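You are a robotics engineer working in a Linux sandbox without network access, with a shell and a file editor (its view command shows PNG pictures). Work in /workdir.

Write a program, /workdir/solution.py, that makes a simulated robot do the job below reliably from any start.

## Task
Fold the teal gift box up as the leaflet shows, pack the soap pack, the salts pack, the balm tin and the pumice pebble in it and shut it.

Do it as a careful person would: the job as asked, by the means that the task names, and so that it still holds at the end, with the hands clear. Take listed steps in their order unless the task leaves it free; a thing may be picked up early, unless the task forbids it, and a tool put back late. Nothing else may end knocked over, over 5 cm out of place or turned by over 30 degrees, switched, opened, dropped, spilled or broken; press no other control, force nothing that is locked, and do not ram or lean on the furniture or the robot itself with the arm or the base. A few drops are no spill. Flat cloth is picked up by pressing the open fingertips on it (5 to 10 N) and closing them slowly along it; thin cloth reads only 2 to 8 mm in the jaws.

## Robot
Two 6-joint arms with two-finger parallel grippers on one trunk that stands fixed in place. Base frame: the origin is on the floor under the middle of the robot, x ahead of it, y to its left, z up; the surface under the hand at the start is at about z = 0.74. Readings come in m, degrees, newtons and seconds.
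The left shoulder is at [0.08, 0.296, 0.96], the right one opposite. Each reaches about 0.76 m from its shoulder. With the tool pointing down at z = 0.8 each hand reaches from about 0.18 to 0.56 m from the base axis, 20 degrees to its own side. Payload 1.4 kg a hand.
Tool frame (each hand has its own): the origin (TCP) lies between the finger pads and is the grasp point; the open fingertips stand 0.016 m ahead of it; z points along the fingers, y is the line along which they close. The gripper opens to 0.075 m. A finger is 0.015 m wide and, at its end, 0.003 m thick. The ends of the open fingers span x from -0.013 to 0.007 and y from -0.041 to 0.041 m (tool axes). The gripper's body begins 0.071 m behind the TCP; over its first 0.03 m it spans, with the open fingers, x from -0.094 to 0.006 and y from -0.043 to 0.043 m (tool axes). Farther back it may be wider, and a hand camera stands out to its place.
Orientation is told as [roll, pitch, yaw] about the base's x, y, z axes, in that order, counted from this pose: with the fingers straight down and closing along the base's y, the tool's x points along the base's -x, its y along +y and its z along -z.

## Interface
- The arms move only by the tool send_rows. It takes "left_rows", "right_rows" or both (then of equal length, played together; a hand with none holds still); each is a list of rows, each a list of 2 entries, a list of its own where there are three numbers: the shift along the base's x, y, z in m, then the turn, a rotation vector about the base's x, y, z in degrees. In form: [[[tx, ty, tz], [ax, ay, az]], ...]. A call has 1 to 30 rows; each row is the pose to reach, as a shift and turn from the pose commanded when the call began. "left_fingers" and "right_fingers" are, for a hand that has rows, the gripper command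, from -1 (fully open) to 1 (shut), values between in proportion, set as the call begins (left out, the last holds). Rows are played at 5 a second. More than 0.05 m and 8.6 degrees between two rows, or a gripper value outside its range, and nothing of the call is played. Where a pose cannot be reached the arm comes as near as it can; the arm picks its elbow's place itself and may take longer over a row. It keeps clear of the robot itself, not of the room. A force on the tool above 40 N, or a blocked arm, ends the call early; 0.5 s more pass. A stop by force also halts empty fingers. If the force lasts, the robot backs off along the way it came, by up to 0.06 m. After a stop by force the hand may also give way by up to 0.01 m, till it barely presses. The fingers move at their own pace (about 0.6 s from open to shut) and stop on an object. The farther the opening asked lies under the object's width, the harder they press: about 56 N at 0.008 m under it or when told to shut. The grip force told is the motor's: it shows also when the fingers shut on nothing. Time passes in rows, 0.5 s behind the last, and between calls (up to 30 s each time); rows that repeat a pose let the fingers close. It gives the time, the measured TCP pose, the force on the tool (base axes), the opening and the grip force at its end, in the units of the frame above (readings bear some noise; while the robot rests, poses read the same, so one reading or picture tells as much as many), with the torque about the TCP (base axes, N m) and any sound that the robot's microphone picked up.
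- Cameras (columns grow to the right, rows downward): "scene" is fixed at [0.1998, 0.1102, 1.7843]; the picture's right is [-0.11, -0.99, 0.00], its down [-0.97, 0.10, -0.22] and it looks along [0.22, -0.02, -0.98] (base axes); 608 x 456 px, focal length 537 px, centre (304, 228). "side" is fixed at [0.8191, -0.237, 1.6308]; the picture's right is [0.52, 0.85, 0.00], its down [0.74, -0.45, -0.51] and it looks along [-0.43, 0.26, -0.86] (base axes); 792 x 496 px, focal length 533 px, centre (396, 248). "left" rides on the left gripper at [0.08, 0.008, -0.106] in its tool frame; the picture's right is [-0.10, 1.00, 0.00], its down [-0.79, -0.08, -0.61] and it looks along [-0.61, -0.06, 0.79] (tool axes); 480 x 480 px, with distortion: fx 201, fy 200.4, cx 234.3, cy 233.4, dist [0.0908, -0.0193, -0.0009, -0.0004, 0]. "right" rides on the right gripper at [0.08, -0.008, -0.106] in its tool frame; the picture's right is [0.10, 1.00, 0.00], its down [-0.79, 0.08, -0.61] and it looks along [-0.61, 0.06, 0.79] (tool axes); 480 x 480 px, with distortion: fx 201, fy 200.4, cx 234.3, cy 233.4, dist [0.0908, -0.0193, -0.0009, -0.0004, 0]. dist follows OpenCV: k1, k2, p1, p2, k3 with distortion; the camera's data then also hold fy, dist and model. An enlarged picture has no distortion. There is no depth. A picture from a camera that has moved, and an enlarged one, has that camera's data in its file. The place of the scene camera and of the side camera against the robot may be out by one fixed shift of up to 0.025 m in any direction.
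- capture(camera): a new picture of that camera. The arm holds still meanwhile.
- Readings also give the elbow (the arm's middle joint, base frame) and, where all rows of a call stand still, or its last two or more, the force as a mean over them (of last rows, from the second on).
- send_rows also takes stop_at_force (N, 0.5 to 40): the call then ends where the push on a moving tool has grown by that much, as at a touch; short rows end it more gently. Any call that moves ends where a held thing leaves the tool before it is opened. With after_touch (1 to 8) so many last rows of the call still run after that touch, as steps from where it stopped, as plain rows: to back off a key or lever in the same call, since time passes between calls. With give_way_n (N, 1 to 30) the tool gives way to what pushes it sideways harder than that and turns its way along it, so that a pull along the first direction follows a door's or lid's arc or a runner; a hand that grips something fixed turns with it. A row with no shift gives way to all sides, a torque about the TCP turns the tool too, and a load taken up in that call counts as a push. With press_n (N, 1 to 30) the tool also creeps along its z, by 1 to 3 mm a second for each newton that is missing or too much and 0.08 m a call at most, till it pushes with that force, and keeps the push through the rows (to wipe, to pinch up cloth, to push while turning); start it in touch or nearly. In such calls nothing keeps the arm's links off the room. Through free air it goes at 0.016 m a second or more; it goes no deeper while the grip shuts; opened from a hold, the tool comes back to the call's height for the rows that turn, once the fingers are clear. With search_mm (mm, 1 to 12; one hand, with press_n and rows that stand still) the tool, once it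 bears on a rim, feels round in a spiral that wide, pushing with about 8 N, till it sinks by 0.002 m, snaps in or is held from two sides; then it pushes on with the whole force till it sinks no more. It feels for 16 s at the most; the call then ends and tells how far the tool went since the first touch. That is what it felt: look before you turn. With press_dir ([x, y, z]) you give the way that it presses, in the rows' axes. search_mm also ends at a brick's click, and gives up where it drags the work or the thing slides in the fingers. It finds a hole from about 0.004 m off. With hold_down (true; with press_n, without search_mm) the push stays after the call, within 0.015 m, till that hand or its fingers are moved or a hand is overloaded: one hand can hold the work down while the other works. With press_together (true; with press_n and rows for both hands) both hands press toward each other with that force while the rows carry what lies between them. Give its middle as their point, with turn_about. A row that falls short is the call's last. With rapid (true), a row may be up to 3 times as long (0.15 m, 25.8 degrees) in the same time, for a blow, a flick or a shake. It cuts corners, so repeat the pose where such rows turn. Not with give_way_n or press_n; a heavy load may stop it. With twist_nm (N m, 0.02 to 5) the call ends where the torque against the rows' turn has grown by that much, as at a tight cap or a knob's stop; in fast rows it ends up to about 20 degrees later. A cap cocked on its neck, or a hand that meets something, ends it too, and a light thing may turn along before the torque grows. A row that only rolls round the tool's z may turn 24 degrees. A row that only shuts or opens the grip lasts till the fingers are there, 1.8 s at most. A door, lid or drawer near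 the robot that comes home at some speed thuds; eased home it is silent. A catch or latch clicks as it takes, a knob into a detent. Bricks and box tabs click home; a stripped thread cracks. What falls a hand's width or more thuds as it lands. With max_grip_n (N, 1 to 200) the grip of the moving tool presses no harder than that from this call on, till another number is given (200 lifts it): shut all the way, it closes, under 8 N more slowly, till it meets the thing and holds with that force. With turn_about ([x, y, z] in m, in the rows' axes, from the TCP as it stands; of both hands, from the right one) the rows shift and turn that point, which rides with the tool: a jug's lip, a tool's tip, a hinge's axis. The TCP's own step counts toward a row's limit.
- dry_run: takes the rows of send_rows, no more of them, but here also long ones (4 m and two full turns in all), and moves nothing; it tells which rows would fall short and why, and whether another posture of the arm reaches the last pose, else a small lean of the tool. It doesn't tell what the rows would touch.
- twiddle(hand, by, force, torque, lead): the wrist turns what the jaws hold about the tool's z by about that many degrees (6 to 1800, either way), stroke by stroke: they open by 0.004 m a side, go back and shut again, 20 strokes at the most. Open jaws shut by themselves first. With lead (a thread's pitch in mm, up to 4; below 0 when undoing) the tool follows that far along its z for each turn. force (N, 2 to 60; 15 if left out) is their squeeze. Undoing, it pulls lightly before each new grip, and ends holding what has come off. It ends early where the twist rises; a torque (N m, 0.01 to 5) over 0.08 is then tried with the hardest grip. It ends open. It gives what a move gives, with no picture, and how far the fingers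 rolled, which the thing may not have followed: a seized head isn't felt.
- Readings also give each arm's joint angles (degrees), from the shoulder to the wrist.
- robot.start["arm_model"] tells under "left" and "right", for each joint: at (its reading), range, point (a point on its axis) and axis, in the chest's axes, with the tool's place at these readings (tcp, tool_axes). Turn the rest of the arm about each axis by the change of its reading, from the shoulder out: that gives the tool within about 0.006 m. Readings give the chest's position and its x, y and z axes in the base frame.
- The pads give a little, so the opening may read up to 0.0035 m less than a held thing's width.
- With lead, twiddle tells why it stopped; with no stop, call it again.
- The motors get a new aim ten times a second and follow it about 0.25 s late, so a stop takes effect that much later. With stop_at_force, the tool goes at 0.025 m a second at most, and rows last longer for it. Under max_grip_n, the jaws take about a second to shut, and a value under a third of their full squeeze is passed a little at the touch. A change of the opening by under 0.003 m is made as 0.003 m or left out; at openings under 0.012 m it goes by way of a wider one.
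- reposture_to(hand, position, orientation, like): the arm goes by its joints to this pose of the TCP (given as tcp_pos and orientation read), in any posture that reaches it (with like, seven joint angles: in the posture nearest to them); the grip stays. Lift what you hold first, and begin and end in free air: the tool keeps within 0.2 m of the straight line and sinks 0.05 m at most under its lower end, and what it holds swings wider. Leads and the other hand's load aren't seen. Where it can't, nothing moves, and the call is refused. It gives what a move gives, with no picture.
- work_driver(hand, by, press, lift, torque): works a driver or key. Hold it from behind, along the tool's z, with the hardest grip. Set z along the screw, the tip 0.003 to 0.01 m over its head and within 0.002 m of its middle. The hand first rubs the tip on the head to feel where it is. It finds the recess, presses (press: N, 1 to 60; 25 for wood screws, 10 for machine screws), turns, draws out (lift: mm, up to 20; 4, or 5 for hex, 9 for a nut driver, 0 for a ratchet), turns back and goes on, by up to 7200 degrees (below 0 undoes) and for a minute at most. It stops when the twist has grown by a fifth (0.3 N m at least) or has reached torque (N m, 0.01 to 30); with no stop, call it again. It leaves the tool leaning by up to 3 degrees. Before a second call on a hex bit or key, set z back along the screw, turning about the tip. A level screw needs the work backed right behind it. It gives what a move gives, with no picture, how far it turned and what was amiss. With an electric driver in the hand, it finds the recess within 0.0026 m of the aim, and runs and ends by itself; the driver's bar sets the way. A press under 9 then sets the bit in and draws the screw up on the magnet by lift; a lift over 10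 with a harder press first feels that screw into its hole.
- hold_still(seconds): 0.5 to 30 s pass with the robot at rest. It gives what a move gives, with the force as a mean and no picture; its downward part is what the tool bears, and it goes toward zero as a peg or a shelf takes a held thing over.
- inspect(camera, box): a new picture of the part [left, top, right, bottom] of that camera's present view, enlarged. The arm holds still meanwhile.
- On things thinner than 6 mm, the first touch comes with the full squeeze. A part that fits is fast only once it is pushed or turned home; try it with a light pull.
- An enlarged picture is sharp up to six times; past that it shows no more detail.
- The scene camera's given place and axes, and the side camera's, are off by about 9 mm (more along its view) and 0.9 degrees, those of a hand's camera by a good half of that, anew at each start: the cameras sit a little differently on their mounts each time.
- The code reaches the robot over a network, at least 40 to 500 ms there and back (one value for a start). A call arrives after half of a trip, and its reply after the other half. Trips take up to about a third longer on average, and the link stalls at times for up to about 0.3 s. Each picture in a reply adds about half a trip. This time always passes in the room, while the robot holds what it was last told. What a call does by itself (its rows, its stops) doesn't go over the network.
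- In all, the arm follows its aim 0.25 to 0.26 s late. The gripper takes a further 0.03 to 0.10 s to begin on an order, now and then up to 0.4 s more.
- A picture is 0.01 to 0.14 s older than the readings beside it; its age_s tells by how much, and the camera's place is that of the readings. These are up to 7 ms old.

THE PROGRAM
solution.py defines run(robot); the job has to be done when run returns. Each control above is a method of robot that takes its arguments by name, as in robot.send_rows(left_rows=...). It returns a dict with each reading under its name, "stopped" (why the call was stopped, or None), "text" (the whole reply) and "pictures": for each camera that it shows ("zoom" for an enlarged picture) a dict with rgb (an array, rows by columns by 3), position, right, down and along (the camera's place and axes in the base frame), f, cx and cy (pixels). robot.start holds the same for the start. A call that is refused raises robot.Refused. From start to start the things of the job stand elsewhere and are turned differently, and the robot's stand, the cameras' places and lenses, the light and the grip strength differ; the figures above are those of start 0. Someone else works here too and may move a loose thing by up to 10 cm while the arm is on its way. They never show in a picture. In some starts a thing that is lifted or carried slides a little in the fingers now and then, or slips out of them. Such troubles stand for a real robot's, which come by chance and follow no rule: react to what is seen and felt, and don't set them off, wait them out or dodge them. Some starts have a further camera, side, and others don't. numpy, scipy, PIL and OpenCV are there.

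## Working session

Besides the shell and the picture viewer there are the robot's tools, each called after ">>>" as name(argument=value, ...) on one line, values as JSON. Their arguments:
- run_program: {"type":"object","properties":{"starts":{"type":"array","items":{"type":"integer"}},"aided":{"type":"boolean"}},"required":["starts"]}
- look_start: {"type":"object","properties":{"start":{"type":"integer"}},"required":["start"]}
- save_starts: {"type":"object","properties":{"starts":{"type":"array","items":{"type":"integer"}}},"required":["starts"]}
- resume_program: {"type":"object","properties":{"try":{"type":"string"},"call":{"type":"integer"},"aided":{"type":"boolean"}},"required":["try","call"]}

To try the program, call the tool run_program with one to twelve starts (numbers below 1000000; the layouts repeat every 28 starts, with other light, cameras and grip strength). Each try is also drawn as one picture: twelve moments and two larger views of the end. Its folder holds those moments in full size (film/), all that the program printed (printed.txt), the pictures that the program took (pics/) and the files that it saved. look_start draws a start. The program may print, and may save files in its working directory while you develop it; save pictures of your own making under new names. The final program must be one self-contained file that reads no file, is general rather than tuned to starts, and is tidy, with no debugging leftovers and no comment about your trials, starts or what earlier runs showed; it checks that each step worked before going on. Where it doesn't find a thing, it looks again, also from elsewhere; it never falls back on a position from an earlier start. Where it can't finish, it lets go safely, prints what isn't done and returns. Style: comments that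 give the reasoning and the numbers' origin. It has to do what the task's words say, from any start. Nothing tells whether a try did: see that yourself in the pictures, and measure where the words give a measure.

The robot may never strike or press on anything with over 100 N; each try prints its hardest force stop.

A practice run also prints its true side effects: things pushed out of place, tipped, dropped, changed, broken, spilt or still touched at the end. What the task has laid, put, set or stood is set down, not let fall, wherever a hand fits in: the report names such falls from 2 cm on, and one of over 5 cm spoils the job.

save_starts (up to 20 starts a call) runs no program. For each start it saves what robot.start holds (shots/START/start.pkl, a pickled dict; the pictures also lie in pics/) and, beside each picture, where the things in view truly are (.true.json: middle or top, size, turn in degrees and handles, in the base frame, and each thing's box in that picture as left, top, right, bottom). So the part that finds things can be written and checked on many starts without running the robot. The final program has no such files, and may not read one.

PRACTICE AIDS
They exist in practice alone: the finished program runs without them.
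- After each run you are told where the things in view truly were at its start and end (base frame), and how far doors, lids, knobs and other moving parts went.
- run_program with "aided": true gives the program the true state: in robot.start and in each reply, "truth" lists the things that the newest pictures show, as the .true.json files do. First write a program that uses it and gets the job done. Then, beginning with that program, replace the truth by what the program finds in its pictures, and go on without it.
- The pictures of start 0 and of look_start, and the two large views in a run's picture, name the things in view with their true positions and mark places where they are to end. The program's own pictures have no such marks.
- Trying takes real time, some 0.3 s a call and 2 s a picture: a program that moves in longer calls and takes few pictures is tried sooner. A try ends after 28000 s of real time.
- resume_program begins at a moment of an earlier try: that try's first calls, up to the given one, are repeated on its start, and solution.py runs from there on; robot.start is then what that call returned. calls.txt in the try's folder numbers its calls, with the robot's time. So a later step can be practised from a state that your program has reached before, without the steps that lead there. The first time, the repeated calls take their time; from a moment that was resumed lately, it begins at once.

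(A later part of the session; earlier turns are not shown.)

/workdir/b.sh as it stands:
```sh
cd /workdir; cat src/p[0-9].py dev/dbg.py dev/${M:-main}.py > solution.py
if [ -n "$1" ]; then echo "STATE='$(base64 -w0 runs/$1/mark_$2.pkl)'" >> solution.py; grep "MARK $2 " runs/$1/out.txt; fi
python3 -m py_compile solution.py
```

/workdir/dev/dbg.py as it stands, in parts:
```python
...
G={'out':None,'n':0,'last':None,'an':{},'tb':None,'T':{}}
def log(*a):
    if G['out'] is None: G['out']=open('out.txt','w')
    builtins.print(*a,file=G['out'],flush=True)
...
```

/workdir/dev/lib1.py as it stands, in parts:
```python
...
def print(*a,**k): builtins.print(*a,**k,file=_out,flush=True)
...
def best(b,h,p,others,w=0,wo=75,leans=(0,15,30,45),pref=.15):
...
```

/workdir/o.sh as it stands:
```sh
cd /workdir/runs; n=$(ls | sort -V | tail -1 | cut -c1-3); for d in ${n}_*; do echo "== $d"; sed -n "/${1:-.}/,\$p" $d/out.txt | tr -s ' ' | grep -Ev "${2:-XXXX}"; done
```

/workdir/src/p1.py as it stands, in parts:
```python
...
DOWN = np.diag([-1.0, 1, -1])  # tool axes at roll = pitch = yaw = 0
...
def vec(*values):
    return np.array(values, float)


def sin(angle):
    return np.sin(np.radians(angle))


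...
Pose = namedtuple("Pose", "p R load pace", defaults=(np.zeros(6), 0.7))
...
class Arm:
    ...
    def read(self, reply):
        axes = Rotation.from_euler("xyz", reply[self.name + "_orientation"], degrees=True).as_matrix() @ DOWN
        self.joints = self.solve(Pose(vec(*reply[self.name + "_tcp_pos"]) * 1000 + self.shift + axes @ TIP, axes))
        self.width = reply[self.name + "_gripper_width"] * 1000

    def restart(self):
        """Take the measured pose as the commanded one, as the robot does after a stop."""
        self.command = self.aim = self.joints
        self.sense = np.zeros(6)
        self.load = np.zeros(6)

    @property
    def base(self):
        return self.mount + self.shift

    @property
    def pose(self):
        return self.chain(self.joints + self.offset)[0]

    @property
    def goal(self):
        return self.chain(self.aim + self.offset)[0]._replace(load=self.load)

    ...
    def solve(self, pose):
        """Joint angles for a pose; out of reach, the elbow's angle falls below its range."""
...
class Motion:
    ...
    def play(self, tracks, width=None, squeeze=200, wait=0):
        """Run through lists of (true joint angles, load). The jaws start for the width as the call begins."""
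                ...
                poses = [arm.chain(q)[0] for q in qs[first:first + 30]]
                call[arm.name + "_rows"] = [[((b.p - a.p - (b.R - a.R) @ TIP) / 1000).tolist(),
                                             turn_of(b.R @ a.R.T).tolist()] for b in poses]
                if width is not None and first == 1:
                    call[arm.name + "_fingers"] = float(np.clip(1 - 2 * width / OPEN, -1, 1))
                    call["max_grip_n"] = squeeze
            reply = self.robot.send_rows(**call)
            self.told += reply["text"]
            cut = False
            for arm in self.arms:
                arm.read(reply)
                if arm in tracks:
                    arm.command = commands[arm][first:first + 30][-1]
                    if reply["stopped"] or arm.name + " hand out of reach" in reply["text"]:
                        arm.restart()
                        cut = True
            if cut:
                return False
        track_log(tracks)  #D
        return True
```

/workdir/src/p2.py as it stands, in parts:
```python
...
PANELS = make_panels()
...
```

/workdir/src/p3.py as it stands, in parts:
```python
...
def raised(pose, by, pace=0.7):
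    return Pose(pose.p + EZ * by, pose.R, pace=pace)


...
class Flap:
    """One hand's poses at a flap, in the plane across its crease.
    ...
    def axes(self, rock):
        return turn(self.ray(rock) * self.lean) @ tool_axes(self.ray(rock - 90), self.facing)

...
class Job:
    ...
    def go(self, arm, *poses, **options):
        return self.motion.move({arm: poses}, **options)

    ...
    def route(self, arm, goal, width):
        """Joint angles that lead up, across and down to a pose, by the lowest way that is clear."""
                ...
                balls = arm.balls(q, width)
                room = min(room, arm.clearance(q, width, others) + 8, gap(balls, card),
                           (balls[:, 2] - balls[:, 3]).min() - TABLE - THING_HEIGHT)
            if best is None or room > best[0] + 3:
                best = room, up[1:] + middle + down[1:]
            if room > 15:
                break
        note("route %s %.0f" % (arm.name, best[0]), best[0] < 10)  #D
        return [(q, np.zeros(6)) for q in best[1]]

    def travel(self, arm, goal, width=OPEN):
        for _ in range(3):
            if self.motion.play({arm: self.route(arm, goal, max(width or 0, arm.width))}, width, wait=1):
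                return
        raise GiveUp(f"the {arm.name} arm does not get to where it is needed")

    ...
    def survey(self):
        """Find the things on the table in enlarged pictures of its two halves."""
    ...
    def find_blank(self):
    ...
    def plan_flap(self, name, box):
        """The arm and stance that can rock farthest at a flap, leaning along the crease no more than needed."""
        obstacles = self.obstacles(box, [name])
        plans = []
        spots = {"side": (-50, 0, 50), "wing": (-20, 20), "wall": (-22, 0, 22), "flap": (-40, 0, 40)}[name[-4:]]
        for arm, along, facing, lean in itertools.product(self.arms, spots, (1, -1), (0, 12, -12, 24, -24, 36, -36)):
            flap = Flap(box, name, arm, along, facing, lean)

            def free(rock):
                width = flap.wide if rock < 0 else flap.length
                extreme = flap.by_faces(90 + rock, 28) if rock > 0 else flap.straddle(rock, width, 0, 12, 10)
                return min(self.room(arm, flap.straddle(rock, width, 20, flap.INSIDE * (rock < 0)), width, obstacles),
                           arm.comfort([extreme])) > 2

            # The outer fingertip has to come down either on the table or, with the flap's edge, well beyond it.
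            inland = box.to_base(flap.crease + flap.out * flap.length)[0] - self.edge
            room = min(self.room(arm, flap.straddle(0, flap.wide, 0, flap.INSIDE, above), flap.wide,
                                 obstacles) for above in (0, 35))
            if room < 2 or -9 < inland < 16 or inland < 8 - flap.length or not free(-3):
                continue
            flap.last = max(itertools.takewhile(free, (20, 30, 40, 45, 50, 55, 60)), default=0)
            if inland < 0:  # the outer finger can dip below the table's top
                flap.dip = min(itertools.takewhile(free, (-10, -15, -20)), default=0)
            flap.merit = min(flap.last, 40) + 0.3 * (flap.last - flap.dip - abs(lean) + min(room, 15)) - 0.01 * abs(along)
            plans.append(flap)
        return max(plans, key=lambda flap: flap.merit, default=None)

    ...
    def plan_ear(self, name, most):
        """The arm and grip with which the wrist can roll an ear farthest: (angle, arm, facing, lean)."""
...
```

```bash
cd /workdir && cat dev/dbg.py dev/main.py dev/m2.py dev/f.py dev/tr.py dev/o.py mont.py; ls runs | tail -12
```

```text
np.set_printoptions(precision=1,suppress=True,linewidth=200)
def truebox(r):
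    T={t['name']:t for t in r.get('truth') or []}; b=T.get('teal gift box')
    an={k[14:].replace('left','far').replace('right','near').replace('lid wing','wing'):t['now'] for k,t in T.items() if 'now' in t}
    return (vec(b['centre'][0]*1000,b['centre'][1]*1000,b['yaw']%360-180) if b else None),an
def overlay(v,box):
    im=v.rgb.astype('u1').copy(); im[v.free==0]=im[v.free==0]*[1,.8,.8]+[0,0,30]
    for p in v.edges(box)[2]: cv2.circle(im,tuple(p.round().astype(int).tolist()),1,(255,0,0),-1)
    return im[...,::-1]
import sys,builtins,pickle,base64,traceback,os
G={'out':None,'n':0,'last':None,'an':{},'tb':None,'T':{}}
def log(*a):
    if G['out'] is None: G['out']=open('out.txt','w')
    builtins.print(*a,file=G['out'],flush=True)
AB={n:''.join(w[0] for w in n.split()) for n in CREASES}; AB['far wing']='fW'; AB['near wing']='nW'
def angs(box=None):
    box=box or G['job'].box
    return ' '.join('%s%s/%.0f'%(AB[n],'%.0f'%G['an'][n] if n in G['an'] else '?',box[n]) for n in CREASES if (abs(G['an'].get(n,0))>2 or abs(box[n])>3) and G.setdefault('pr',{}).get(n)!=(k:=(round(G['an'].get(n,0)/3),round(box[n]/3))) and not G['pr'].update({n:k}))
def note(s,on=True):
    if on and G['last']: log(G['n'],s,angs())
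def tip(f,tag):
    a=f.arm; P=a.pose; b=f.box; y=P.R[:,1]@b.axes; y*=np.sign(y@f.out); I=b.from_base(P.p)-y*a.width/2-f.crease-[0,0,1.5]
    note('%s w%.0f g%.0f t%.0f I(%.0f %.0f)%s'%(tag,a.width,G['last'][a.name+'_gripper_force'],np.degrees(np.arcsin(y[2])),I@f.out,I[2],' B%s'%berr() if tag=='free' else ''))
def where(a,tag):
    b=G['job'].box; note('%s %s p%s e%s w%.1f g%.0f F%s B%s'%(tag,a.name[0],b.from_base(a.pose.p).round().astype(int),((a.pose.p-a.goal.p)@b.axes).round().astype(int),a.width,G['last'][a.name+'_gripper_force'],(vec(*G['last'][a.name+'_contact_force'])@b.axes).round().astype(int),None if G['tb'] is None else (G['tb']-b.numbers[:3]).round().astype(int)))
def keep(vs,job): cv2.imwrite('v%03d.jpg'%G['n'],np.hstack([cv2.resize(o:=overlay(v,job.box),(o.shape[1]*480//o.shape[0],480),interpolation=cv2.INTER_AREA) for v in vs]))
def berr(): return None if G['tb'] is None else (G['tb']-G['job'].box.numbers[:3]).round().astype(int)
def seen(f): note('things '+' '.join('%s%s'%(n[:2],(np.r_[t.place[:2]-vec(*G['T'][n]['centre'][:2])*1000,(t.yaw-G['T'][n]['yaw']+90)%180-90] if n in G['T'] else np.r_[t.place[:2],t.yaw]).round().astype(int)) for n,t in f.items()))
def snap(p=(0,0,25),size=400,cam=None):
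    cams=G['cams']; cam=cam or ('side' if 'side' in cams else 'scene'); c=cams[cam]; d=G['job'].box.to_base(vec(*p))/1000-c['position']; z=d@c['along']
    u=d@c['right']/z*c['f']+c['cx']; v=d@c['down']/z*c['f']+c['cy']; k=size/2000/z*c['f']
    try: cv2.imwrite('s%03d.jpg'%G['n'],G['spy'].inspect(camera=cam,box=[int(b) for b in (max(0,u-k),max(0,v-k*.7),min(2*c['cx'],u+k),min(2*c['cy'],v+k*.7))])['pictures']['zoom']['rgb'][...,::-1])
    except Exception as e: log('snap',e)
def track_log(tracks):
    with open('track.txt','a') as f:
        for a in tracks: builtins.print([x.name for x in traceback.extract_stack() if x.name not in('go','move','play','track_log')][-1],G['n'],a.side,abs(a.load).sum(),*np.r_[a.aim,a.command-a.aim,a.joints-a.aim,a.sense].round(2),file=f)
class Spy:
    def __init__(s,r): s._r=r; s.start=r.start; s.Refused=r.Refused
    def __getattr__(s,k):
        if k.startswith('_'): raise AttributeError(k)
        def g(**kw):
            G['n']+=1; r=getattr(s._r,k)(**kw)
            if r.get('truth'):
                tb,an=truebox(r); G['an']=an; G['tb']=tb; G['T'].update({t['name']:t for t in r['truth']})
            if k=='send_rows':
                G['last']=r
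                for l in r['text'].split('\n'):
                    if not l.startswith(('left_','right_','chest','clock','truth','stops so')) and 'joints allow' not in l: log('  >>',G['n'],l.replace('(the readings are from after the stop)','').replace('; the commanded pose is now the measured one','').replace('approached as far as the arm can','').replace('the force on the tool passed its limit at','').replace('stopped in ','').replace(' hand)',')').replace('the held thing left the tool','lost').replace('the arm would meet','').replace('the arm was ','')[:110])
            return r
        return g
def mark(name):
    j=G['job']; S=j.sight
    d=dict(n=G['n'],cams=G['cams'],state=S.state,cov=S.cov,mounts=S.mounts,tm=S.told_mounts,arms=[{k:v for k,v in a.__dict__.items() if k not in('offset','shift')} for a in j.arms],job={k:v for k,v in j.__dict__.items() if k not in('motion','left','right','arms','sight','box')},last={k:v for k,v in G['last'].items() if k not in('truth','text','pictures')})
    d['job']['things']={n:tuple(t) for n,t in j.things.items()}
    pickle.dump(d,open(f'mark_{name}.pkl','wb')); log('MARK',name,G['n'],'T%.0f'%G['last']['clock'])
def restore(d,spy):
    spy.start=dict(d['last'],pictures={k:dict(c,rgb=np.zeros(c['shape'],'u1')) for k,c in d['cams'].items()}); j=G['job']=Job(spy); S=j.sight
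    S.state[:]=d['state']; S.cov=d['cov']; S.mounts=d['mounts']; S.told_mounts=d.get('tm'); j.__dict__.update(d['job']); G.update(n=d['n'],cams=d['cams'],last=d['last'])
    j.things={n:Sighting(*t) for n,t in j.things.items()}
    for a,x in zip(j.arms,d['arms']): a.__dict__.update(x)
    return j
def run(robot):
    spy=G['spy']=Spy(robot)
    if 'STATE' in globals(): j=restore(pickle.loads(base64.b64decode(STATE)),spy)
    else:
        j=G['job']=Job(spy); G['last']=robot.start; G['cams']={n:dict({k:v for k,v in c.items() if k!='rgb'},shape=c['rgb'].shape) for n,c in robot.start['pictures'].items()}
    try: main(j)
    except Exception: log(traceback.format_exc()[-500:] if sys.exc_info()[0]!=GiveUp else 'GIVEUP %s'%sys.exc_info()[1])
def main(j):
    j.find_blank(); j.survey(); mark('a')
    j.fold_flap(j.stance('far side','near side'),133); mark('b')
    j.fold_flap(j.stance('near side'),133); mark('c')
    for e in('far','near'): j.turn_ear(e+' front ear',148)
    mark('d')
    for e in('far','near'): j.turn_ear(e+' back ear',157)
    mark('e')
    j.roll_front(); mark('f')
def main(j):
  for name in('far back ear','near back ear'):
    top,arm,facing,lean=j.plan_ear(name,157); P=lambda a,u=True:j.ear_pose(name,a,facing,lean,u); log(name,top,arm.name,facing,lean)
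    if 'far' in name: j.hold(j.motion.other(arm),[P(0),P(70),P(140)],[(0,60)])
    else: j.release(j.left); j.release(j.right); j.park(j.motion.other(arm))
    j.approach(arm,lambda:raised(P(0,False),35),44); s=P(0,False)
    j.go(arm,raised(s,25),raised(s,0,.25)); j.go(arm,P(0),width=0,wait=3); where(arm,'grip'); b=0
    for a in(12,30,60,110,top):
        j.go(arm,*map(P,np.linspace(b,a,5)[1:]),wait=1); b=a; where(arm,'a%d dq%.1f'%(a,(arm.joints-arm.aim)[5]))
    j.go(arm,*map(P,np.linspace(top,85,6))); j.go(arm,raised(arm.pose,0),width=30,wait=1); j.go(arm,raised(arm.goal,40)); where(arm,'free')
# offline kinematic run: python3 dev/f.py START...   (no physics, no pictures)
exec(open('/workdir/dev/o.py').read()); exec(open('/workdir/dev/main.py').read())
import json
def log(*a): print(*a)
V='-v' in sys.argv
def note(s,on=True):
    if on and (V or s.startswith('route')): print('  ',s)
tip=where=snap=mark=keep=seen=lambda *a,**k:None
def play(self,tracks,width=None,squeeze=200,wait=0):
    for a,t in tracks.items():
        sl=min(a.slack(q) for q,_ in t); cl=min(a.clearance(q+a.wound(q,l),a.width,self.other(a).present_balls()) for q,l in t[::2])
        if sl<-1 or cl<-3: print('   !!',[f.name+':%d'%f.lineno for f in traceback.extract_stack() if f.name not in('go','move','play','main','<module>')],'slack %.0f clear %.0f'%(sl,cl))
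        a.joints=a.aim=a.command=t[-1][0]; a.load=t[-1][1]
        if width is not None: a.width=max(width,G.get('w',2.5))
    G['t']+=(len(t)+wait)/5+.8; return True
Motion.play=play
def look(self,arm,slid=0,moved=()):
    who=traceback.extract_stack()[-2].name
    for sh in moved:
        for n in sh[0]:
            k=.6 if n=='inner wall' else 1
            self.box[n]=FAKE.get(who,lambda n,a,k:sh[len(sh)//2][n])(n,self.box[n],k)
    return True
FAKE={'seize':lambda n,a,k:30,'let_go':lambda n,a,k:70*k,'turn_ear':lambda n,a,k:.63*(G['top']-16) if 'ear' in n else 69}
Job.look=look; Job.bite=lambda s,f,p:(f.dip,0)
for s in [int(a) for a in sys.argv[1:] if a.isdigit()]:
    r.start=pickle.load(open(f'shots/{s}/start.pkl','rb')); j=G['job']=Job(r); T={}; G['t']=0
    for cam in('scene','side','left','right'):
        for k in (s,s+28):
            if os.path.exists(f:=f'shots/{k}/pics/000_{cam}.true.json'): T.update({t['name']:t for t in json.load(open(f))['things']})
    def fb():
        j.park(*j.arms); j.box.numbers[:3]=truebox({'truth':T.values()})[0]; j.edge={0:202,1:213,5:257,6:270,7:255,13:205,14:267,15:319,22:258,25:309}.get(s,j.box.numbers[0]-185-s%4*15)
    def sv(): j.things={n:Sighting(0,vec(*T[n]['centre'][:2],.74)*1000,T[n]['yaw']) for n in THINGS if n in T}
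    j.find_blank=fb; j.survey=sv
    try: main(j); print(s,'ok',j.edge,j.box.numbers[:3],'T%.0f'%G['t'])
    except GiveUp as e: print(s,'GIVEUP',e,j.edge,j.box.numbers[:3])
import numpy as np,sys
np.set_printoptions(precision=1,suppress=True,linewidth=200)
for l in open(f'/workdir/runs/{sys.argv[1]}/track.txt'):
    l=l.split(); a=np.array(l[1:],float)
    if int(sys.argv[2])<=a[0]<=int(sys.argv[3]): print(l[0][:6],l[1],'aim',a[4:7],'cmd',a[10:13],'err',a[16:19])
import pickle,time,sys,os
for f in ('src/p1','src/p2','src/p3','dev/dbg'):
    if os.path.exists(f'/workdir/{f}.py'): exec(compile(open(f'/workdir/{f}.py').read(),f'/workdir/{f}.py','exec'))
class Fake: pass
r=Fake(); r.start=pickle.load(open('/workdir/shots/0/start.pkl','rb')); m=Motion(r)
import sys
from PIL import Image, ImageDraw
import os
def mont(files,out,cols=2,w=None):
    ims=[Image.open(f).convert('RGB') for f in files]
    if w: ims=[m.resize((w,int(m.size[1]*w/m.size[0])),Image.LANCZOS) for m in ims]
    cw=max(m.size[0] for m in ims); ch=max(m.size[1] for m in ims)
    W=Image.new('RGB',(cw*min(cols,len(ims)),ch*((len(ims)+cols-1)//cols)))
    for i,m in enumerate(ims):
        d=ImageDraw.Draw(m); t=os.path.basename(files[i])[:-4]; d.rectangle([0,0,6*len(t)+4,12],fill='black'); d.text((2,0),t,fill='yellow')
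        W.paste(m,(cw*(i%cols),ch*(i//cols)))
    W.save(out)
if __name__=='__main__':
    mont(sys.argv[3:],'/workdir/pics/m.png',int(sys.argv[1]),int(sys.argv[2]) or None)
042_start22
043_start0
043_start15
043_start22
044_start0
044_start15
044_start22
045_start0
045_start15
045_start22
046_start0
047_start0
```

```bash
cd /workdir && ls pics | head -50; ls runs/047_start0 runs/047_start0/film | head -60
```

```text
lay.png
m.png
t.png
runs/047_start0:
calls.txt
film
film.png
out.txt
pics
printed.txt
solution.py
track.txt
v116.jpg
v120.jpg
v135.jpg

runs/047_start0/film:
00_232s.png
01_232s.png
02_246s.png
03_246s.png
04_260s.png
05_260s.png
06_277s.png
07_277s.png
08_295s.png
09_295s.png
10_302s.png
11_302s.png
```

View /workdir/start0/pics/000_side.png

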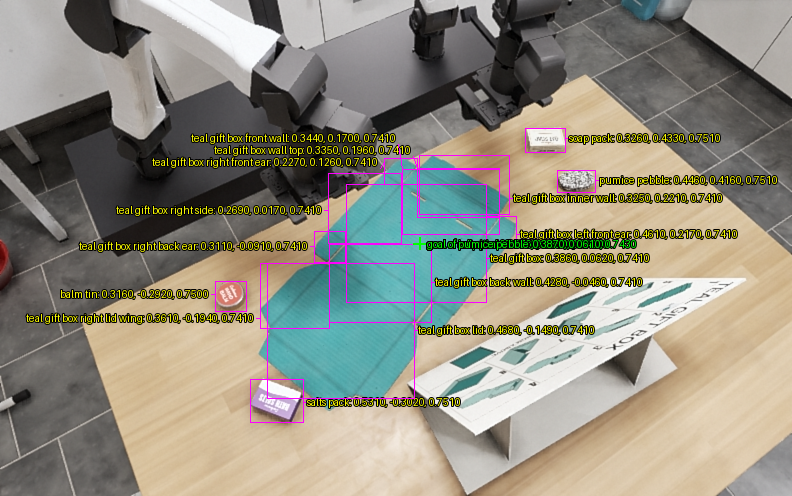

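```bash
cd /workdir && python3 mont.py 1 1100 runs/047_start0/v135.jpg && sed -n 1,60p runs/047_start0/out.txt && python3 dev/tr.py 047_start0 110 160
```

```text
far back ear 125.59914032311443 right 1 -15
113 hold left ((0, 60), 30, 0, 0) -0 iw?/37 fs?/70 ns?/67
122 grip r p[ 100 -128   21] e[ -2   4 -11] w2.2 g56 F[14  7  0] B[ 5 -3  0] wt19/0 iw19/36 fs89/70 ns67/67
123 a12 dq-0.6 r p[  93 -128   21] e[ -1   4 -11] w2.2 g56 F[12  7  0] B[ 5 -3  0] fbe11/-0
124 a30 dq-0.8 r p[  80 -123   21] e[  0   3 -12] w2.2 g56 F[10  5  0] B[ 5 -3  0] fbe29/-0
125 a60 dq-0.6 r p[  65 -108   21] e[  0   2 -12] w2.2 g56 F[9 6 0] B[ 5 -3  0] fbe60/-0
126 a110 dq-0.8 r p[ 60 -73  21] e[ -1   0 -12] w2.2 g56 F[ -9 -10   0] B[ 5 -3  0] fs88/70 fbe110/-0
  >> 127 right hand out of reach, : row 3 (row 3:  the other arm; short by 0.002 m and 3.0 degrees)
127 a125 dq0.0 r p[ 62 -67  21] e[0 0 0] w2.2 g56 F[-6 -6 -1] B[ 5 -3  0] fbe118/-0
  >> 128 right hand out of reach, : row 1 (row 1:  the other arm; short by 0.003 m and 4.0 degrees)
  >> 130 right hand out of reach, : row 1 (row 1:  the other arm; short by 0.038 m and 1.0 degrees)
130 free r p[ 58 -70  23] e[0 0 0] w30.0 g0 F[-9 -8  0] B[ 5 -3  0] fs70/70 fbe98/-0
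near back ear 157.0 left -1 0
137 grip l p[-103 -117   31] e[1 1 0] w1.9 g56 F[-6  8  2] B[1 0 1] iw?/37 fbe64/-0 ns84/66
138 a12 dq0.2 l p[ -97 -119   31] e[ 1 -1 -1] w1.9 g56 F[-6  7  2] B[ 0 -1  2] nbe9/0
139 a30 dq0.2 l p[ -90 -116   33] e[-1 -2  0] w1.9 g56 F[-6  8  0] B[-23  17  14] nbe15/0
140 a60 dq0.5 l p[ -77 -107   34] e[ 1 -4  0] w1.9 g56 F[ 5 -9 -1] B[-26  17  15] ns86/66 nbe44/0
141 a110 dq0.4 l p[-78 -76  34] e[-2  2  0] w1.9 g56 F[ 6 -6  0] B[-29  21  14] nbe94/0
142 a157 dq0.5 l p[-96 -58  36] e[-3  3  3] w2.2 g56 F[ 4 -4  0] B[-29  23  15] nbe141/0
145 free l p[-70 -93  77] e[ 5 -3  4] w30.0 g0 F[ 0  1 -2] B[-26  23  16] ns67/66 nbe70/0
travel 114 aim [ 27.5 110.6  40.3] cmd [ 1.3  0.7 -1. ] err [ 0.5 -0.  -0. ]
hold 117 aim [ 34.3 113.7  30.4] cmd [4.8 2.7 0.7] err [ 0.6  0.1 -0.1]
travel 118 aim [68.1 34.5 72.3] cmd [-0.7  0.7 -1. ] err [-1.8  3.  -2.1]
main 121 aim [69.  40.1 65.8] cmd [ 1.3  0.7 -1. ] err [-0.9  2.7 -2.2]
main 122 aim [65.2 47.1 62.5] cmd [-1.7  0.7 -1. ] err [ 0.2  2.2 -2.7]
main 123 aim [61.1 55.2 55.8] cmd [-1.7  0.7 -1. ] err [ 0.9  1.  -2. ]
main 124 aim [57.  63.  48.8] cmd [-1.7  0.7 -1. ] err [ 1.5 -0.  -1.3]
main 125 aim [54.9 67.2 44.9] cmd [-1.7  0.7 -0.9] err [ 1.9 -0.8 -0.7]
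main 126 aim [63.3 50.5 59.8] cmd [ 1.3 -0.9  1. ] err [ 2.5 -2.   0.7]
main 129 aim [69.  42.1 65.6] cmd [-0.2 -0.1  0. ] err [ 0.  -0.5  1.5]
releas 131 aim [ 32.8 113.3  32.3] cmd [-1.7 -0.9  1. ] err [-0.3  0.5 -0.4]
travel 132 aim [11.8 96.9 71.5] cmd [-1.7  0.7 -1. ] err [-1.2  2.3 -2.5]
travel 133 aim [42.2 83.4 50.5] cmd [ 1.3  0.7 -1. ] err [-0.1  0.5 -0.5]
main 136 aim [45.7 85.5 44.4] cmd [ 1.3  0.7 -1. ] err [-0.2  0.4 -0.5]
main 137 aim [46.4 83.7 45.5] cmd [ 1.3 -0.9  1. ] err [-0.3  0.7 -0.7]
main 138 aim [47.5 81.3 46.7] cmd [ 1.3 -0.9  1. ] err [-0.   0.3 -0.7]
main 139 aim [48.2 79.5 47.5] cmd [ 1.3 -0.9  1. ] err [-0.3  0.6 -0.8]
main 140 aim [46.6 81.8 46.5] cmd [-1.7  0.7 -1. ] err [-0.1  0.1 -0.8]
main 141 aim [38.1 97.1 39.3] cmd [-1.7  0.7 -1. ] err [ 0.1 -0.2  0.7]
main 142 aim [ 28.2 115.   31.3] cmd [-1.7  0.7 -1. ] err [-0.4 -0.4  1.8]
main 143 aim [43.  88.1 43.5] cmd [ 1.3 -0.9  1. ] err [ 0.   0.2 -0.1]
main 144 aim [43.  88.4 43.3] cmd [1.3 0.  0.3] err [-0.   0.   0.1]
main 145 aim [39.3 85.  50.5] cmd [-1.7 -0.9  1. ] err [-0.4 -0.3 -0.5]
```

View /workdir/pics/m.png

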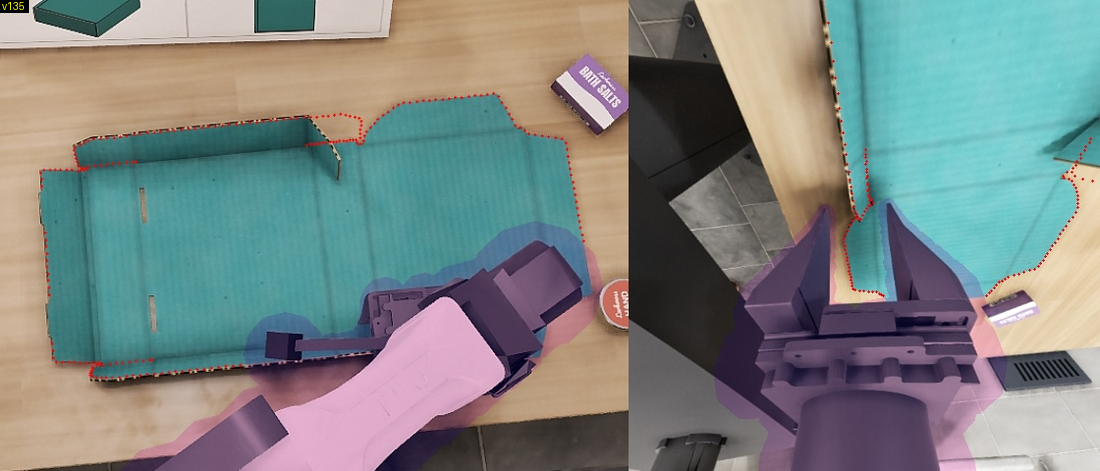

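View /workdir/runs/047_start0/film/11_302s.png

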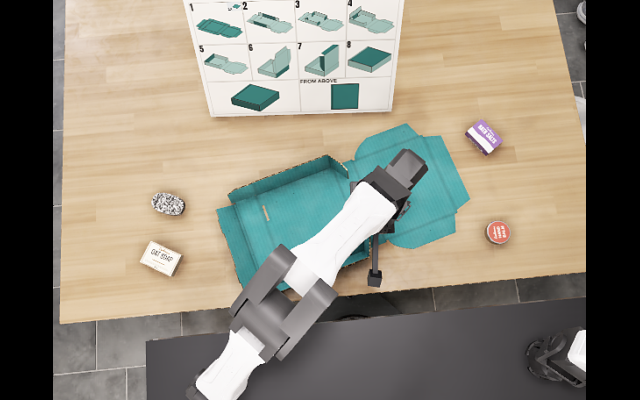

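```bash
cd /workdir && cat > dev/m3.py <<'E'
def main(j):
    L,R=j.arms
    def chk(tag):
        o=[]
        for a in j.arms:
            j.go(a,Pose(vec(420,330*a.side,900),DOWN),wait=1); j.go(a,Pose(vec(330,380*a.side,960),DOWN),wait=2); o.append((a.pose.p-a.goal.p).round(1))
        log(tag,*o)
    def txt(): log([l for l in j.motion.told.split('\n') if not l.startswith(('left_','right_','chest','clock','truth'))])
    chk('0'); chk('1')
    r=G['spy'].send_rows(left_rows=[[[.04*i,0,0],[0,0,0]] for i in range(1,12)]); log(r['stopped'],[l for l in r['text'].split('\n') if not l.startswith(('left_','right_','chest','clock','truth'))]); L.read(r); L.restart()
    chk('after left out of reach')
    r=G['spy'].send_rows(left_rows=[[[0,0,-.01*i],[0,0,0]] for i in range(1,8)],stop_at_force=.5); log(r['stopped'],[l for l in r['text'].split('\n') if not l.startswith(('left_','right_','chest','clock','truth'))]); L.read(r); L.restart()
    chk('after left stop')
    r=G['spy'].send_rows(right_rows=[[[0,.04*i,0],[0,0,0]] for i in range(1,20)]); log(r['stopped'],[l for l in r['text'].split('\n') if not l.startswith(('left_','right_','chest','clock','truth'))]); R.read(r); R.restart()
    j.go(R,Pose(vec(330,-380,960),DOWN),wait=2); txt()
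    chk('after right meets other')
E
M=m3 ./b.sh
```

```text
(no output)
```

>>> run_program(starts=[0], aided=true)

```text
start 0: the program ran to its end; ended at 52 s after 24 calls; force stops 0; side effects: none; picture: runs/048_start0/film.png
truly, at the start (base frame, m): teal gift box middle [0.386, 0.062, 0.741], turned -159.0 degrees; soap pack middle [0.326, 0.433, 0.751], turned -120.0 degrees; teal gift box inside top [0.387, 0.061, 0.743], turned -159.0 degrees; salts pack middle [0.531, -0.302, 0.751], turned -141.0 degrees; balm tin middle [0.316, -0.292, 0.75], turned 1.0 degrees; pumice pebble middle [0.446, 0.416, 0.751], turned 67.0 degrees; teal gift box inner wall middle [0.325, 0.221, 0.741], turned to 0.0 degrees (shut 90.0, open 0.0); teal gift box right back ear middle [0.311, -0.091, 0.741], turned to 0.0 degrees (shut 90.0, open 0.0); teal gift box wall top middle [0.335, 0.196, 0.741], turned to -0.0 degrees (shut 90.0, open 0.0); teal gift box front wall middle [0.344, 0.17, 0.741], turned to -0.0 degrees (shut 90.0, open 0.0); teal gift box right lid wing middle [0.361, -0.194, 0.741], turned to 0.0 degrees (shut 90.0, open 0.0); teal gift box back wall middle [0.428, -0.046, 0.741], turned to -0.0 degrees (shut 90.0, open 0.0); teal gift box right side middle [0.269, 0.017, 0.741], turned to 0.0 degrees (shut 90.0, open 0.0); teal gift box left front ear middle [0.461, 0.217, 0.741], turned to -0.0 degrees (shut 90.0, open 0.0); teal gift box right front ear middle [0.227, 0.126, 0.741], turned to -0.0 degrees (shut 90.0, open 0.0); teal gift box lid middle [0.468, -0.149, 0.741], turned to 0.0 degrees (shut 90.0, open 0.0)
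truly, at the end (base frame, m): teal gift box middle [0.386, 0.062, 0.741], turned -159.0 degrees; soap pack middle [0.326, 0.433, 0.751], turned -120.0 degrees; teal gift box inside top [0.387, 0.061, 0.743], turned -159.0 degrees; salts pack middle [0.531, -0.302, 0.751], turned -141.0 degrees; balm tin middle [0.316, -0.292, 0.75], turned 1.0 degrees; pumice pebble middle [0.446, 0.416, 0.751], turned 67.0 degrees; teal gift box inner wall middle [0.325, 0.221, 0.741], turned to 0.0 degrees (shut 90.0, open 0.0); teal gift box right lid wing middle [0.361, -0.194, 0.741], turned to 0.0 degrees (shut 90.0, open 0.0); teal gift box wall top middle [0.335, 0.196, 0.741], turned to -0.0 degrees (shut 90.0, open 0.0); teal gift box left front ear middle [0.461, 0.217, 0.741], turned to -0.0 degrees (shut 90.0, open 0.0); teal gift box front wall middle [0.344, 0.17, 0.741], turned to -0.0 degrees (shut 90.0, open 0.0); teal gift box lid flap middle [0.506, -0.248, 0.741], turned to 0.0 degrees (shut 90.0, open 0.0); teal gift box lid middle [0.468, -0.149, 0.741], turned to 0.0 degrees (shut 90.0, open 0.0); teal gift box right front ear middle [0.227, 0.126, 0.741], turned to -0.0 degrees (shut 90.0, open 0.0); teal gift box right back ear middle [0.311, -0.091, 0.741], turned to 0.0 degrees (shut 90.0, open 0.0); teal gift box left side middle [0.503, 0.107, 0.741], turned to 0.0 degrees (shut 90.0, open 0.0)
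truly, parts that move: teal gift box inner wall turns from 90 (shut) to 0 (open) degrees: 0 at the start, 0 to 0 on the way, 0 at the end; teal gift box right back ear turns from 90 (shut) to 0 (open) degrees: 0 at the start, 0 to 0 on the way, 0 at the end; teal gift box wall top turns from 90 (shut) to 0 (open) degrees: -0 at the start, -0 to -0 on the way, -0 at the end; teal gift box front wall turns from 90 (shut) to 0 (open) degrees: -0 at the start, -0 to -0 on the way, -0 at the end; teal gift box right lid wing turns from 90 (shut) to 0 (open) degrees: 0 at the start, 0 to 0 on the way, 0 at the end; teal gift box back wall turns from 90 (shut) to 0 (open) degrees: -0 at the start, -0 to -0 on the way, -0 at the end; teal gift box right side turns from 90 (shut) to 0 (open) degrees: 0 at the start, 0 to 0 on the way, 0 at the end; teal gift box left front ear turns from 90 (shut) to 0 (open) degrees: -0 at the start, -0 to -0 on the way, -0 at the end
```

```bash
cd /workdir && ./o.sh . '>>'
```

```text
== 048_start0
0 [-0.6 0.8 3.9] [-1.8 -2. 6. ]
1 [-0. -0. 3.8] [-1.7 -1.8 5.3]
None ['left hand out of reach, approached as far as the arm can: row 3 (row 3: joint 4 at its end (1 is at the shoulder); short by 0.005 m and 0.0 degrees)', "left joints allow a turn about the tool's z of: [110.0, -130.0]"]
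after left out of reach [-1.3 -6.8 3.3] [-2.4 -1.4 4.4]
stopped in row 1 (left hand): the force on the tool changed by as much as was asked; the commanded pose now lies on the row's line, as far along as the tool got ["left joints allow a turn about the tool's z of: [110.0, -140.0]", "stopped in row 1 (left hand): the force on the tool changed by as much as was asked; the commanded pose now lies on the row's line, as far along as the tool got"]
after left stop [3.3 0.5 7.6] [ 4. -1.4 4.1]
None ['right hand out of reach, approached as far as the arm can: row 10 (row 10: joint 4 at its end (1 is at the shoulder); short by 0.021 m and 0.0 degrees)', "right joints allow a turn about the tool's z of: [70.0, 0.0]"]
["right joints allow a turn about the tool's z of: [140.0, -110.0]"]
after right meets other [1.5 0.9 8. ] [-2.1 -3. 1.5]
```

```bash
cd /workdir; grep -h '>>' runs/045_start15/out.txt runs/045_start22/out.txt | tail -14 | cut -c1-150; tail -3 runs/045_start15/track.txt
cat > dev/g1.py <<'E'
src=open('/workdir/dev/f.py').read()
src=src.replace("exec(open('/workdir/dev/main.py').read())","""
def main(j):
    j.find_blank(); j.survey()
    o=[]
    for n in ('far side','near side','lid flap'):
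        f=j.plan_flap(n,j.box); o.append('-' if f is None else '%s f%d l%d %d..%d'%(f.arm.name[0],f.facing@PANELS[n].axis,f.lean,f.dip,f.last))
    print(' | '.join(o),end=' ')
""")
exec(src)
E
OPENBLAS_NUM_THREADS=1 python3 dev/g1.py $(seq 0 27)
```

```text
  >> 83 row 6 (left): lost
  >> 99 row 8 (left): blocked (hand on something outside)
  >> 104 row 7 (left): blocked (hand on something outside)
  >> 109 row 7 (left): blocked (hand on something outside)
  >> 114 row 9 (left): blocked (hand on something outside)
  >> 119 row 7 (left): blocked (hand on something outside)
  >> 124 row 7 (left): blocked (hand on something outside)
  >> 129 row 9 (left): blocked (hand on something outside)
  >> 134 row 7 (left):  42 N 
  >> 139 row 6 (left):  49 N 
  >> 23 row 3 (left): lost
  >> 129 row 5 (right): lost
  >> 143 row 5 (right): lost
stroke 136 1 0.0 -19.41 28.39 136.92 -0.62 -20.03 -104.5 0.0 -1.7 -0.13 1.0 0.0 -0.0 -0.03 -0.2 0.13 0.03 0.32 0.02 0.0 -1.0 -0.04 1.0 0.0 -0.0
stroke 140 1 0.0 -17.81 30.94 136.4 -1.59 -22.77 -104.91 0.0 -0.2 -0.1 -0.0 0.0 -0.0 0.01 -0.04 -0.03 0.06 -0.0 0.01 0.0 0.0 0.0 -0.0 0.0 -0.0
stroke 141 1 0.0 -17.81 26.42 136.18 3.14 -22.77 -104.91 -0.0 -1.7 -0.9 1.0 0.0 -0.0 0.04 -0.19 -0.17 -0.73 -0.02 0.02 -0.0 -1.0 -1.0 1.0 0.0 -0.0
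l f-1 l0 0..60 | l f1 l0 0..50 | r f1 l0 0..60 0 ok 202 [386.  62.  21.] T6
l f-1 l0 0..60 | l f1 l0 0..45 | r f1 l0 0..60 1 ok 213 [384. 113.  16.] T6
r f1 l0 0..60 | r f-1 l0 0..40 | r f1 l0 0..60 2 ok 165.0 [380. -41. -15.] T6
r f1 l24 0..60 | r f-1 l-24 0..55 | r f1 l0 0..55 3 ok 220.0 [450.  32. -20.] T6
- | r f-1 l-36 0..55 | r f1 l0 0..40 4 ok 256.0 [441. 136.  -9.] T6
r f1 l36 0..55 | r f-1 l-24 0..45 | r f1 l0 0..45 5 ok 257 [491.  63. -20.] T6
- | l f-1 l24 0..40 | r f1 l0 0..45 6 ok 270 [439. 111.  -8.] T6
r f1 l0 0..60 | r f-1 l-12 0..55 | r f1 l0 0..60 7 ok 255 [422. -29. -29.] T5
l f-1 l-24 0..60 | l f1 l24 0..45 | r f1 l0 0..60 8 ok 285.0 [470.  50.  13.] T6
- | l f-1 l24 0..45 | r f1 l12 0..60 9 ok 294.0 [494. 104.   9.] T6
r f1 l24 0..60 | r f-1 l-24 0..55 | r f1 l0 0..50 10 ok 264.0 [479.   9. -25.] T6
- | r f-1 l-36 0..40 | r f1 l12 0..45 11 ok 254.0 [484. 141. -10.] T5
- | r f-1 l-36 0..45 | r f1 l0 0..55 12 ok 305.0 [490.  14.  -6.] T6
l f-1 l0 0..60 | l f1 l0 0..55 | r f1 l12 0..60 13 ok 205 [383. 115.  39.] T6
r f1 l36 0..55 | r f-1 l-24 0..45 | r f1 l0 0..55 14 ok 267 [498. -39. -17.] T6
l f-1 l-36 0..55 | l f1 l24 0..40 | r f1 l12 0..60 15 ok 319 [510.  94.  17.] T2
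l f1 l-12 0..55 | l f-1 l12 0..40 | r f1 l0 0..50 16 ok 242.0 [427.  98.  -8.] T6
r f1 l24 0..60 | r f-1 l-24 0..60 | r f1 l0 0..40 17 ok 270.0 [470.  74. -28.] T7
- | l f-1 l0 0..30 | r f1 l0 0..40 18 ok 267.0 [482. 116.  -4.] T4
l f-1 l-36 0..55 | l f1 l24 0..45 | r f1 l0 0..60 19 ok 240.0 [470.  28.  12.] T5
r f1 l24 0..60 | r f-1 l-24 0..55 | r f1 l0 -15..55 20 ok 299.0 [484.  -9. -27.] T6
- | r f-1 l-36 0..55 | r f1 l0 0..40 21 ok 287.0 [487. 108. -17.] T4
l f1 l0 0..60 | l f1 l12 0..40 | r f1 l0 0..60 22 ok 258 [430.  69.   7.] T7
- | l f-1 l24 0..40 | r f1 l12 0..60 23 ok 255.0 [485.  97.   4.] T6
- | r f-1 l-36 0..45 | l f1 l24 0..60 24 ok 309.0 [494. 148. -15.] T5
r f1 l24 0..60 | r f-1 l-24 0..60 | r f1 l0 0..45 25 ok 309 [489.  10. -31.] T6
r f1 l36 0..55 | r f-1 l-24 0..40 | r f1 l0 0..55 26 ok 266.0 [481.   0. -12.] T5
r f1 l0 0..60 | r f-1 l0 0..45 | r f1 l0 0..60 27 ok 151.0 [381.  13. -21.] T6
```

```bash
cd /workdir && cp src/p3.py dev/p3_old.txt && python3 - <<'E'
import re
s=open('src/p1.py').read()
s=s.replace('''            cut = False
            for arm in self.arms:
                arm.read(reply)
                if arm in tracks:
                    arm.command = commands[arm][first:first + 30][-1]
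                    if reply["stopped"] or arm.name + " hand out of reach" in reply["text"]:
                        arm.restart()
                        cut = True
''','''            cut = False
            for arm in self.arms:
                arm.read(reply)
                if arm in tracks:
                    arm.command = commands[arm][first:first + 30][-1]
                if reply["stopped"] or arm.name + " hand out of reach" in reply["text"]:
                    arm.restart()
                    cut = True
''')
s=s.replace('''        """Take the measured pose as the commanded one, as the robot does after a stop."""''','''        """Take the measured pose as the commanded one, as the robot does with both arms after a stop."""''')
s=s.replace('''    @property
    def base(self):''','''    def trim(self):
        """At rest in free air, whatever the arm misses its aim by is an error in the reckoned command."""
        self.command, self.aim = self.command + self.joints - self.aim, self.joints

    @property
    def base(self):''')
open('src/p1.py','w').write(s)
s=open('src/p3.py').read()
s=s.replace('''            if self.motion.play({arm: self.route(arm, goal, max(width or 0, arm.width))}, width, wait=1):
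                return
''','''            # The last 9 mm go slowly, so that the arm doesn't swing past its aim.
            qs = self.route(arm, raised(goal, 9), max(width or 0, arm.width))
            qs += [arm.solve(raised(goal, above)) for above in (5, 2, 0)]
            if self.motion.play({arm: [(q, np.zeros(6)) for q in qs]}, width, wait=1):
                arm.trim()
                return
''').replace("        return [(q, np.zeros(6)) for q in best[1]]","        return best[1]")
s=s.replace('''            flap = Flap(box, name, arm, along, facing, lean)

            def free(rock):''','''            flap = Flap(box, name, arm, along, facing, lean)
            if flap.axes(0)[2, 0] > sin(13):  # the fingers' sloping edges would come down flat on the card
                continue

            def free(rock):''')
open('src/p3.py','w').write(s)
E
cat > dev/g2.py <<'E'
exec(open('/workdir/dev/o.py').read())
j=G['job']=Job(r); j.edge=100
for yaw in map(int,sys.argv[1:]):
  for x in (390,420,450):
    for y in (0,50,100):
        b=j.box; b.numbers[:]=0; b.numbers[:3]=x,y,yaw; o=[]
        def F(n):
            f=j.plan_flap(n,b); o.append('%-7s'%('-' if f is None else '%s%d/%d'%(f.arm.name[0],f.last,abs(f.lean))))
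        F('far side'); b['far side']=69; F('near side'); b['near side']=69
        for n in('far front ear','near front ear','far back ear','near back ear'):
            t=j.plan_ear(n,157); b[n]=max(0,.63*(t[0]-16)); u=j.plan_ear(n,157) if t[0]<157 else t; b[n]=80
            o.append('%-9s'%('%s%d/%d%s'%(u[1].name[0],u[0],abs(u[3]),'' if u is t else '*')))
        F('inner wall')
        for n in('front wall','wall top','inner wall','far side','near side','far front ear','near front ear'): b[n]=90
        for n in('far wing','near wing','lid flap'): F(n)
        print('%3d %d %3d'%(yaw,x,y),''.join(o),flush=True)
E
export OPENBLAS_NUM_THREADS=1; time (python3 dev/g2.py -25 -12 0 > /tmp/g1 & python3 dev/g2.py 12 25 38 > /tmp/g2; wait); echo "            fs     ns     ffe      nfe      fbe      nbe      iw     fW     nW     lf"; cat /tmp/g1 /tmp/g2
```

```text
            fs     ns     ffe      nfe      fbe      nbe      iw     fW     nW     lf
-25 390   0 r60/0  r50/0  l157/30* l157/0   r157/0   r157/0*  l60/12 r60/0  -      r60/0  
-25 390  50 r60/12 r45/0  l157/0   l157/0   l157/15* r157/0*  l60/12 r60/0  -      r55/0  
-25 390 100 l60/0  l40/0  l157/0   l157/0   l157/0   r157/0*  l60/12 r60/0  -      r45/12 
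-25 420   0 r60/12 r55/12 l0/0*    l157/0   r157/0   l157/0   l60/12 r60/0  -      r55/0  
-25 420  50 r60/12 r55/12 l0/0*    l157/0   r152/0*  l157/0   l60/12 r60/0  -      r50/0  
-25 420 100 r60/24 r50/12 l157/0   l157/0   l157/15* l157/0   l60/12 r60/0  -      r45/0  
-25 450   0 r60/12 r50/12 l0/0*    l157/0   r157/0   l157/0   l60/12 r60/0  r55/0  r55/0  
-25 450  50 r60/24 r60/24 l0/0*    l157/0   r152/0*  l157/0   l60/12 r60/0  r55/0  r50/0  
-25 450 100 r60/24 r60/24 l0/0*    l157/0   l157/15* l157/0   l60/12 r60/0  r50/0  r40/0  
-12 390   0 r60/12 r40/0  l157/0   l157/0   r157/0   l157/0   l60/12 r60/0  -      r60/0  
-12 390  50 l60/0  l40/0  l157/0   l157/0   r157/0   l157/0   l60/12 r60/0  -      r55/0  
-12 390 100 l60/0  l45/12 l157/0   l157/0   r157/0   l157/0   l60/12 r60/0  -      r50/0  
-12 420   0 r60/12 r45/12 l152/15* l157/0   r157/0   l157/0   l60/12 r60/0  r45/0  r60/0  
-12 420  50 r60/24 r55/24 l157/0   l157/0   r157/0   l157/0   l60/12 r60/0  r45/0  r55/0  
-12 420 100 l55/36 l40/12 l157/0   l157/0   l157/15* l157/0   l60/12 r60/0  r45/0  r50/0  
-12 450   0 r60/24 r40/12 l0/0*    l157/0   r157/0   l157/0   l55/12 r60/0  r45/0  r60/0  
-12 450  50 r55/36 r45/24 l0/0*    l157/0   l157/30* l157/0   l60/12 r60/0  r45/0  r50/0  
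-12 450 100 r55/36 r55/36 l0/0*    l157/0   l157/30* l157/0   l60/12 r60/0  r40/0  r45/0  
  0 390   0 l60/12 l30/0  l157/0   l157/15  r157/0   r157/15  l50/12 r60/0  r45/12 r60/0  
  0 390  50 l60/0  l30/0  l157/0   l157/0   r157/0   l157/0   l60/12 r60/0  r40/0  r60/0  
  0 390 100 l60/0  r45/36 l157/0   l157/0   l157/15* l157/0   l60/12 r60/0  r40/0  r55/0  
  0 420   0 l60/24 l45/24 l157/0   l157/15  r157/0   r157/15  l50/12 r60/0  r40/0  r60/0  
  0 420  50 l60/0  l40/12 l157/0   l157/0   l157/30* l157/0   l55/12 r60/0  r40/0  r60/0  
  0 420 100 l60/0  l40/12 l157/0   l157/0   l157/15* l157/0   l60/12 r60/0  r45/12 r50/0  
  0 450   0 -      l40/24 l140/15* l157/15  r140/15* r157/15  l45/12 r60/0  r40/12 r60/0  
  0 450  50 l55/36 l40/24 l157/15  l157/0   l157/42* l157/0   l55/12 r60/0  r40/12 r55/0  
  0 450 100 l55/12 l40/12 l157/0   l157/0   l157/30* l157/0   l60/12 r60/0  r40/12 r60/12 
 12 390   0 l60/12 l40/0  l157/0   r157/0   r157/0   r157/0   l45/12 r60/0  r40/12 r60/0  
 12 390  50 l60/0  l45/0  l157/0   r157/0   l157/15* r157/0   l50/12 r60/0  r30/0  r60/0  
 12 390 100 l60/0  l45/0  l157/0   l157/15  l157/15* r157/15  l60/12 -      r30/0  r60/0  
 12 420   0 l60/12 l45/12 l157/0   r157/0   r152/15* r157/0   l40/12 -      r30/0  r60/0  
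 12 420  50 l60/12 l45/12 l157/0   r157/15  r0/0*    r157/0   l50/12 -      r30/0  r60/0  
 12 420 100 l60/0  l40/0  l157/0   l157/15  l23/42*  r157/0   l55/12 -      r30/0  r55/0  
 12 450   0 l60/24 l40/12 l157/0   r157/0   r0/0*    r157/0   l40/12 -      r30/0  r60/0  
 12 450  50 l60/24 l40/12 l157/0   r157/15  r0/0*    r157/0   l45/12 -      r20/0  r60/0  
 12 450 100 l60/12 l40/12 l157/0   l157/15  r0/0*    r157/0   l55/12 -      r20/0  r50/0  
 25 390   0 l60/0  l50/0  l157/0   l157/0*  r157/30* r157/0   r60/12 -      r30/0  r60/0  
 25 390  50 l60/0  l50/0  l157/0   l157/0*  r147/30* r157/0   r50/24 -      r30/12 r60/0  
 25 390 100 l60/0  l50/0  l157/0   l157/0*  r139/42* r157/0   l20/0  -      r20/0  r60/0  
 25 420   0 l60/12 l55/12 l157/0   r157/0   r0/0*    r157/0   r60/12 -      r30/12 r60/0  
 25 420  50 l60/0  l45/0  l157/0   r157/0   l29/42*  r157/0   l45/12 -      r20/0  r60/0  
 25 420 100 l60/0  l45/0  l157/0   r157/15  l29/30*  r157/0   l50/12 -      r20/0  r60/0  
 25 450   0 l60/12 l50/12 l157/0   r157/0   r0/0*    r157/0   r50/24 -      r20/0  r60/12 
 25 450  50 l60/12 l40/0  l157/0   r157/0   r0/0*    r157/0   l40/12 -      r20/0  r60/12 
 25 450 100 l60/0  l40/0  l157/0   r157/15  l23/42*  r157/0   l45/12 -      r0/0   r60/12 
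 38 390   0 l60/0  l60/0  l157/0*  l119/0*  l49/42*  r157/0   l30/12 -      r30/12 r60/12 
 38 390  50 l60/0  l60/0  l147/0*  l110/0*  l58/30*  r157/0   r45/24 -      r20/0  r60/12 
 38 390 100 l60/0  l60/0  l157/0   l110/0*  l157/0*  r157/0   l0/0   -      r20/0  r60/12 
 38 420   0 l60/0  l55/0  l157/15* l157/0*  l39/42*  r157/0   r60/12 -      r20/12 r60/24 
 38 420  50 l60/0  l55/0  l147/0*  l157/0*  l44/42*  r157/0   r60/12 -      r20/0  r60/24 
 38 420 100 l60/0  l55/0  l157/0   l157/0*  l44/30*  r157/0   r45/36 -      r0/0   r60/24 
 38 450   0 l60/12 l60/12 l142/0*  r157/0   r0/0*    r157/0   r60/12 -      r20/12 r60/24 
 38 450  50 l60/0  l60/12 l157/15  r157/0   l29/42*  r157/0   r50/24 -      r0/0   r60/24 
 38 450 100 l60/0  l50/0  l157/0   r157/15  l29/42*  r157/0   l40/12 -      r0/0   r60/24 
real	0m33.691s
user	1m3.082s
sys	0m0.232s
```

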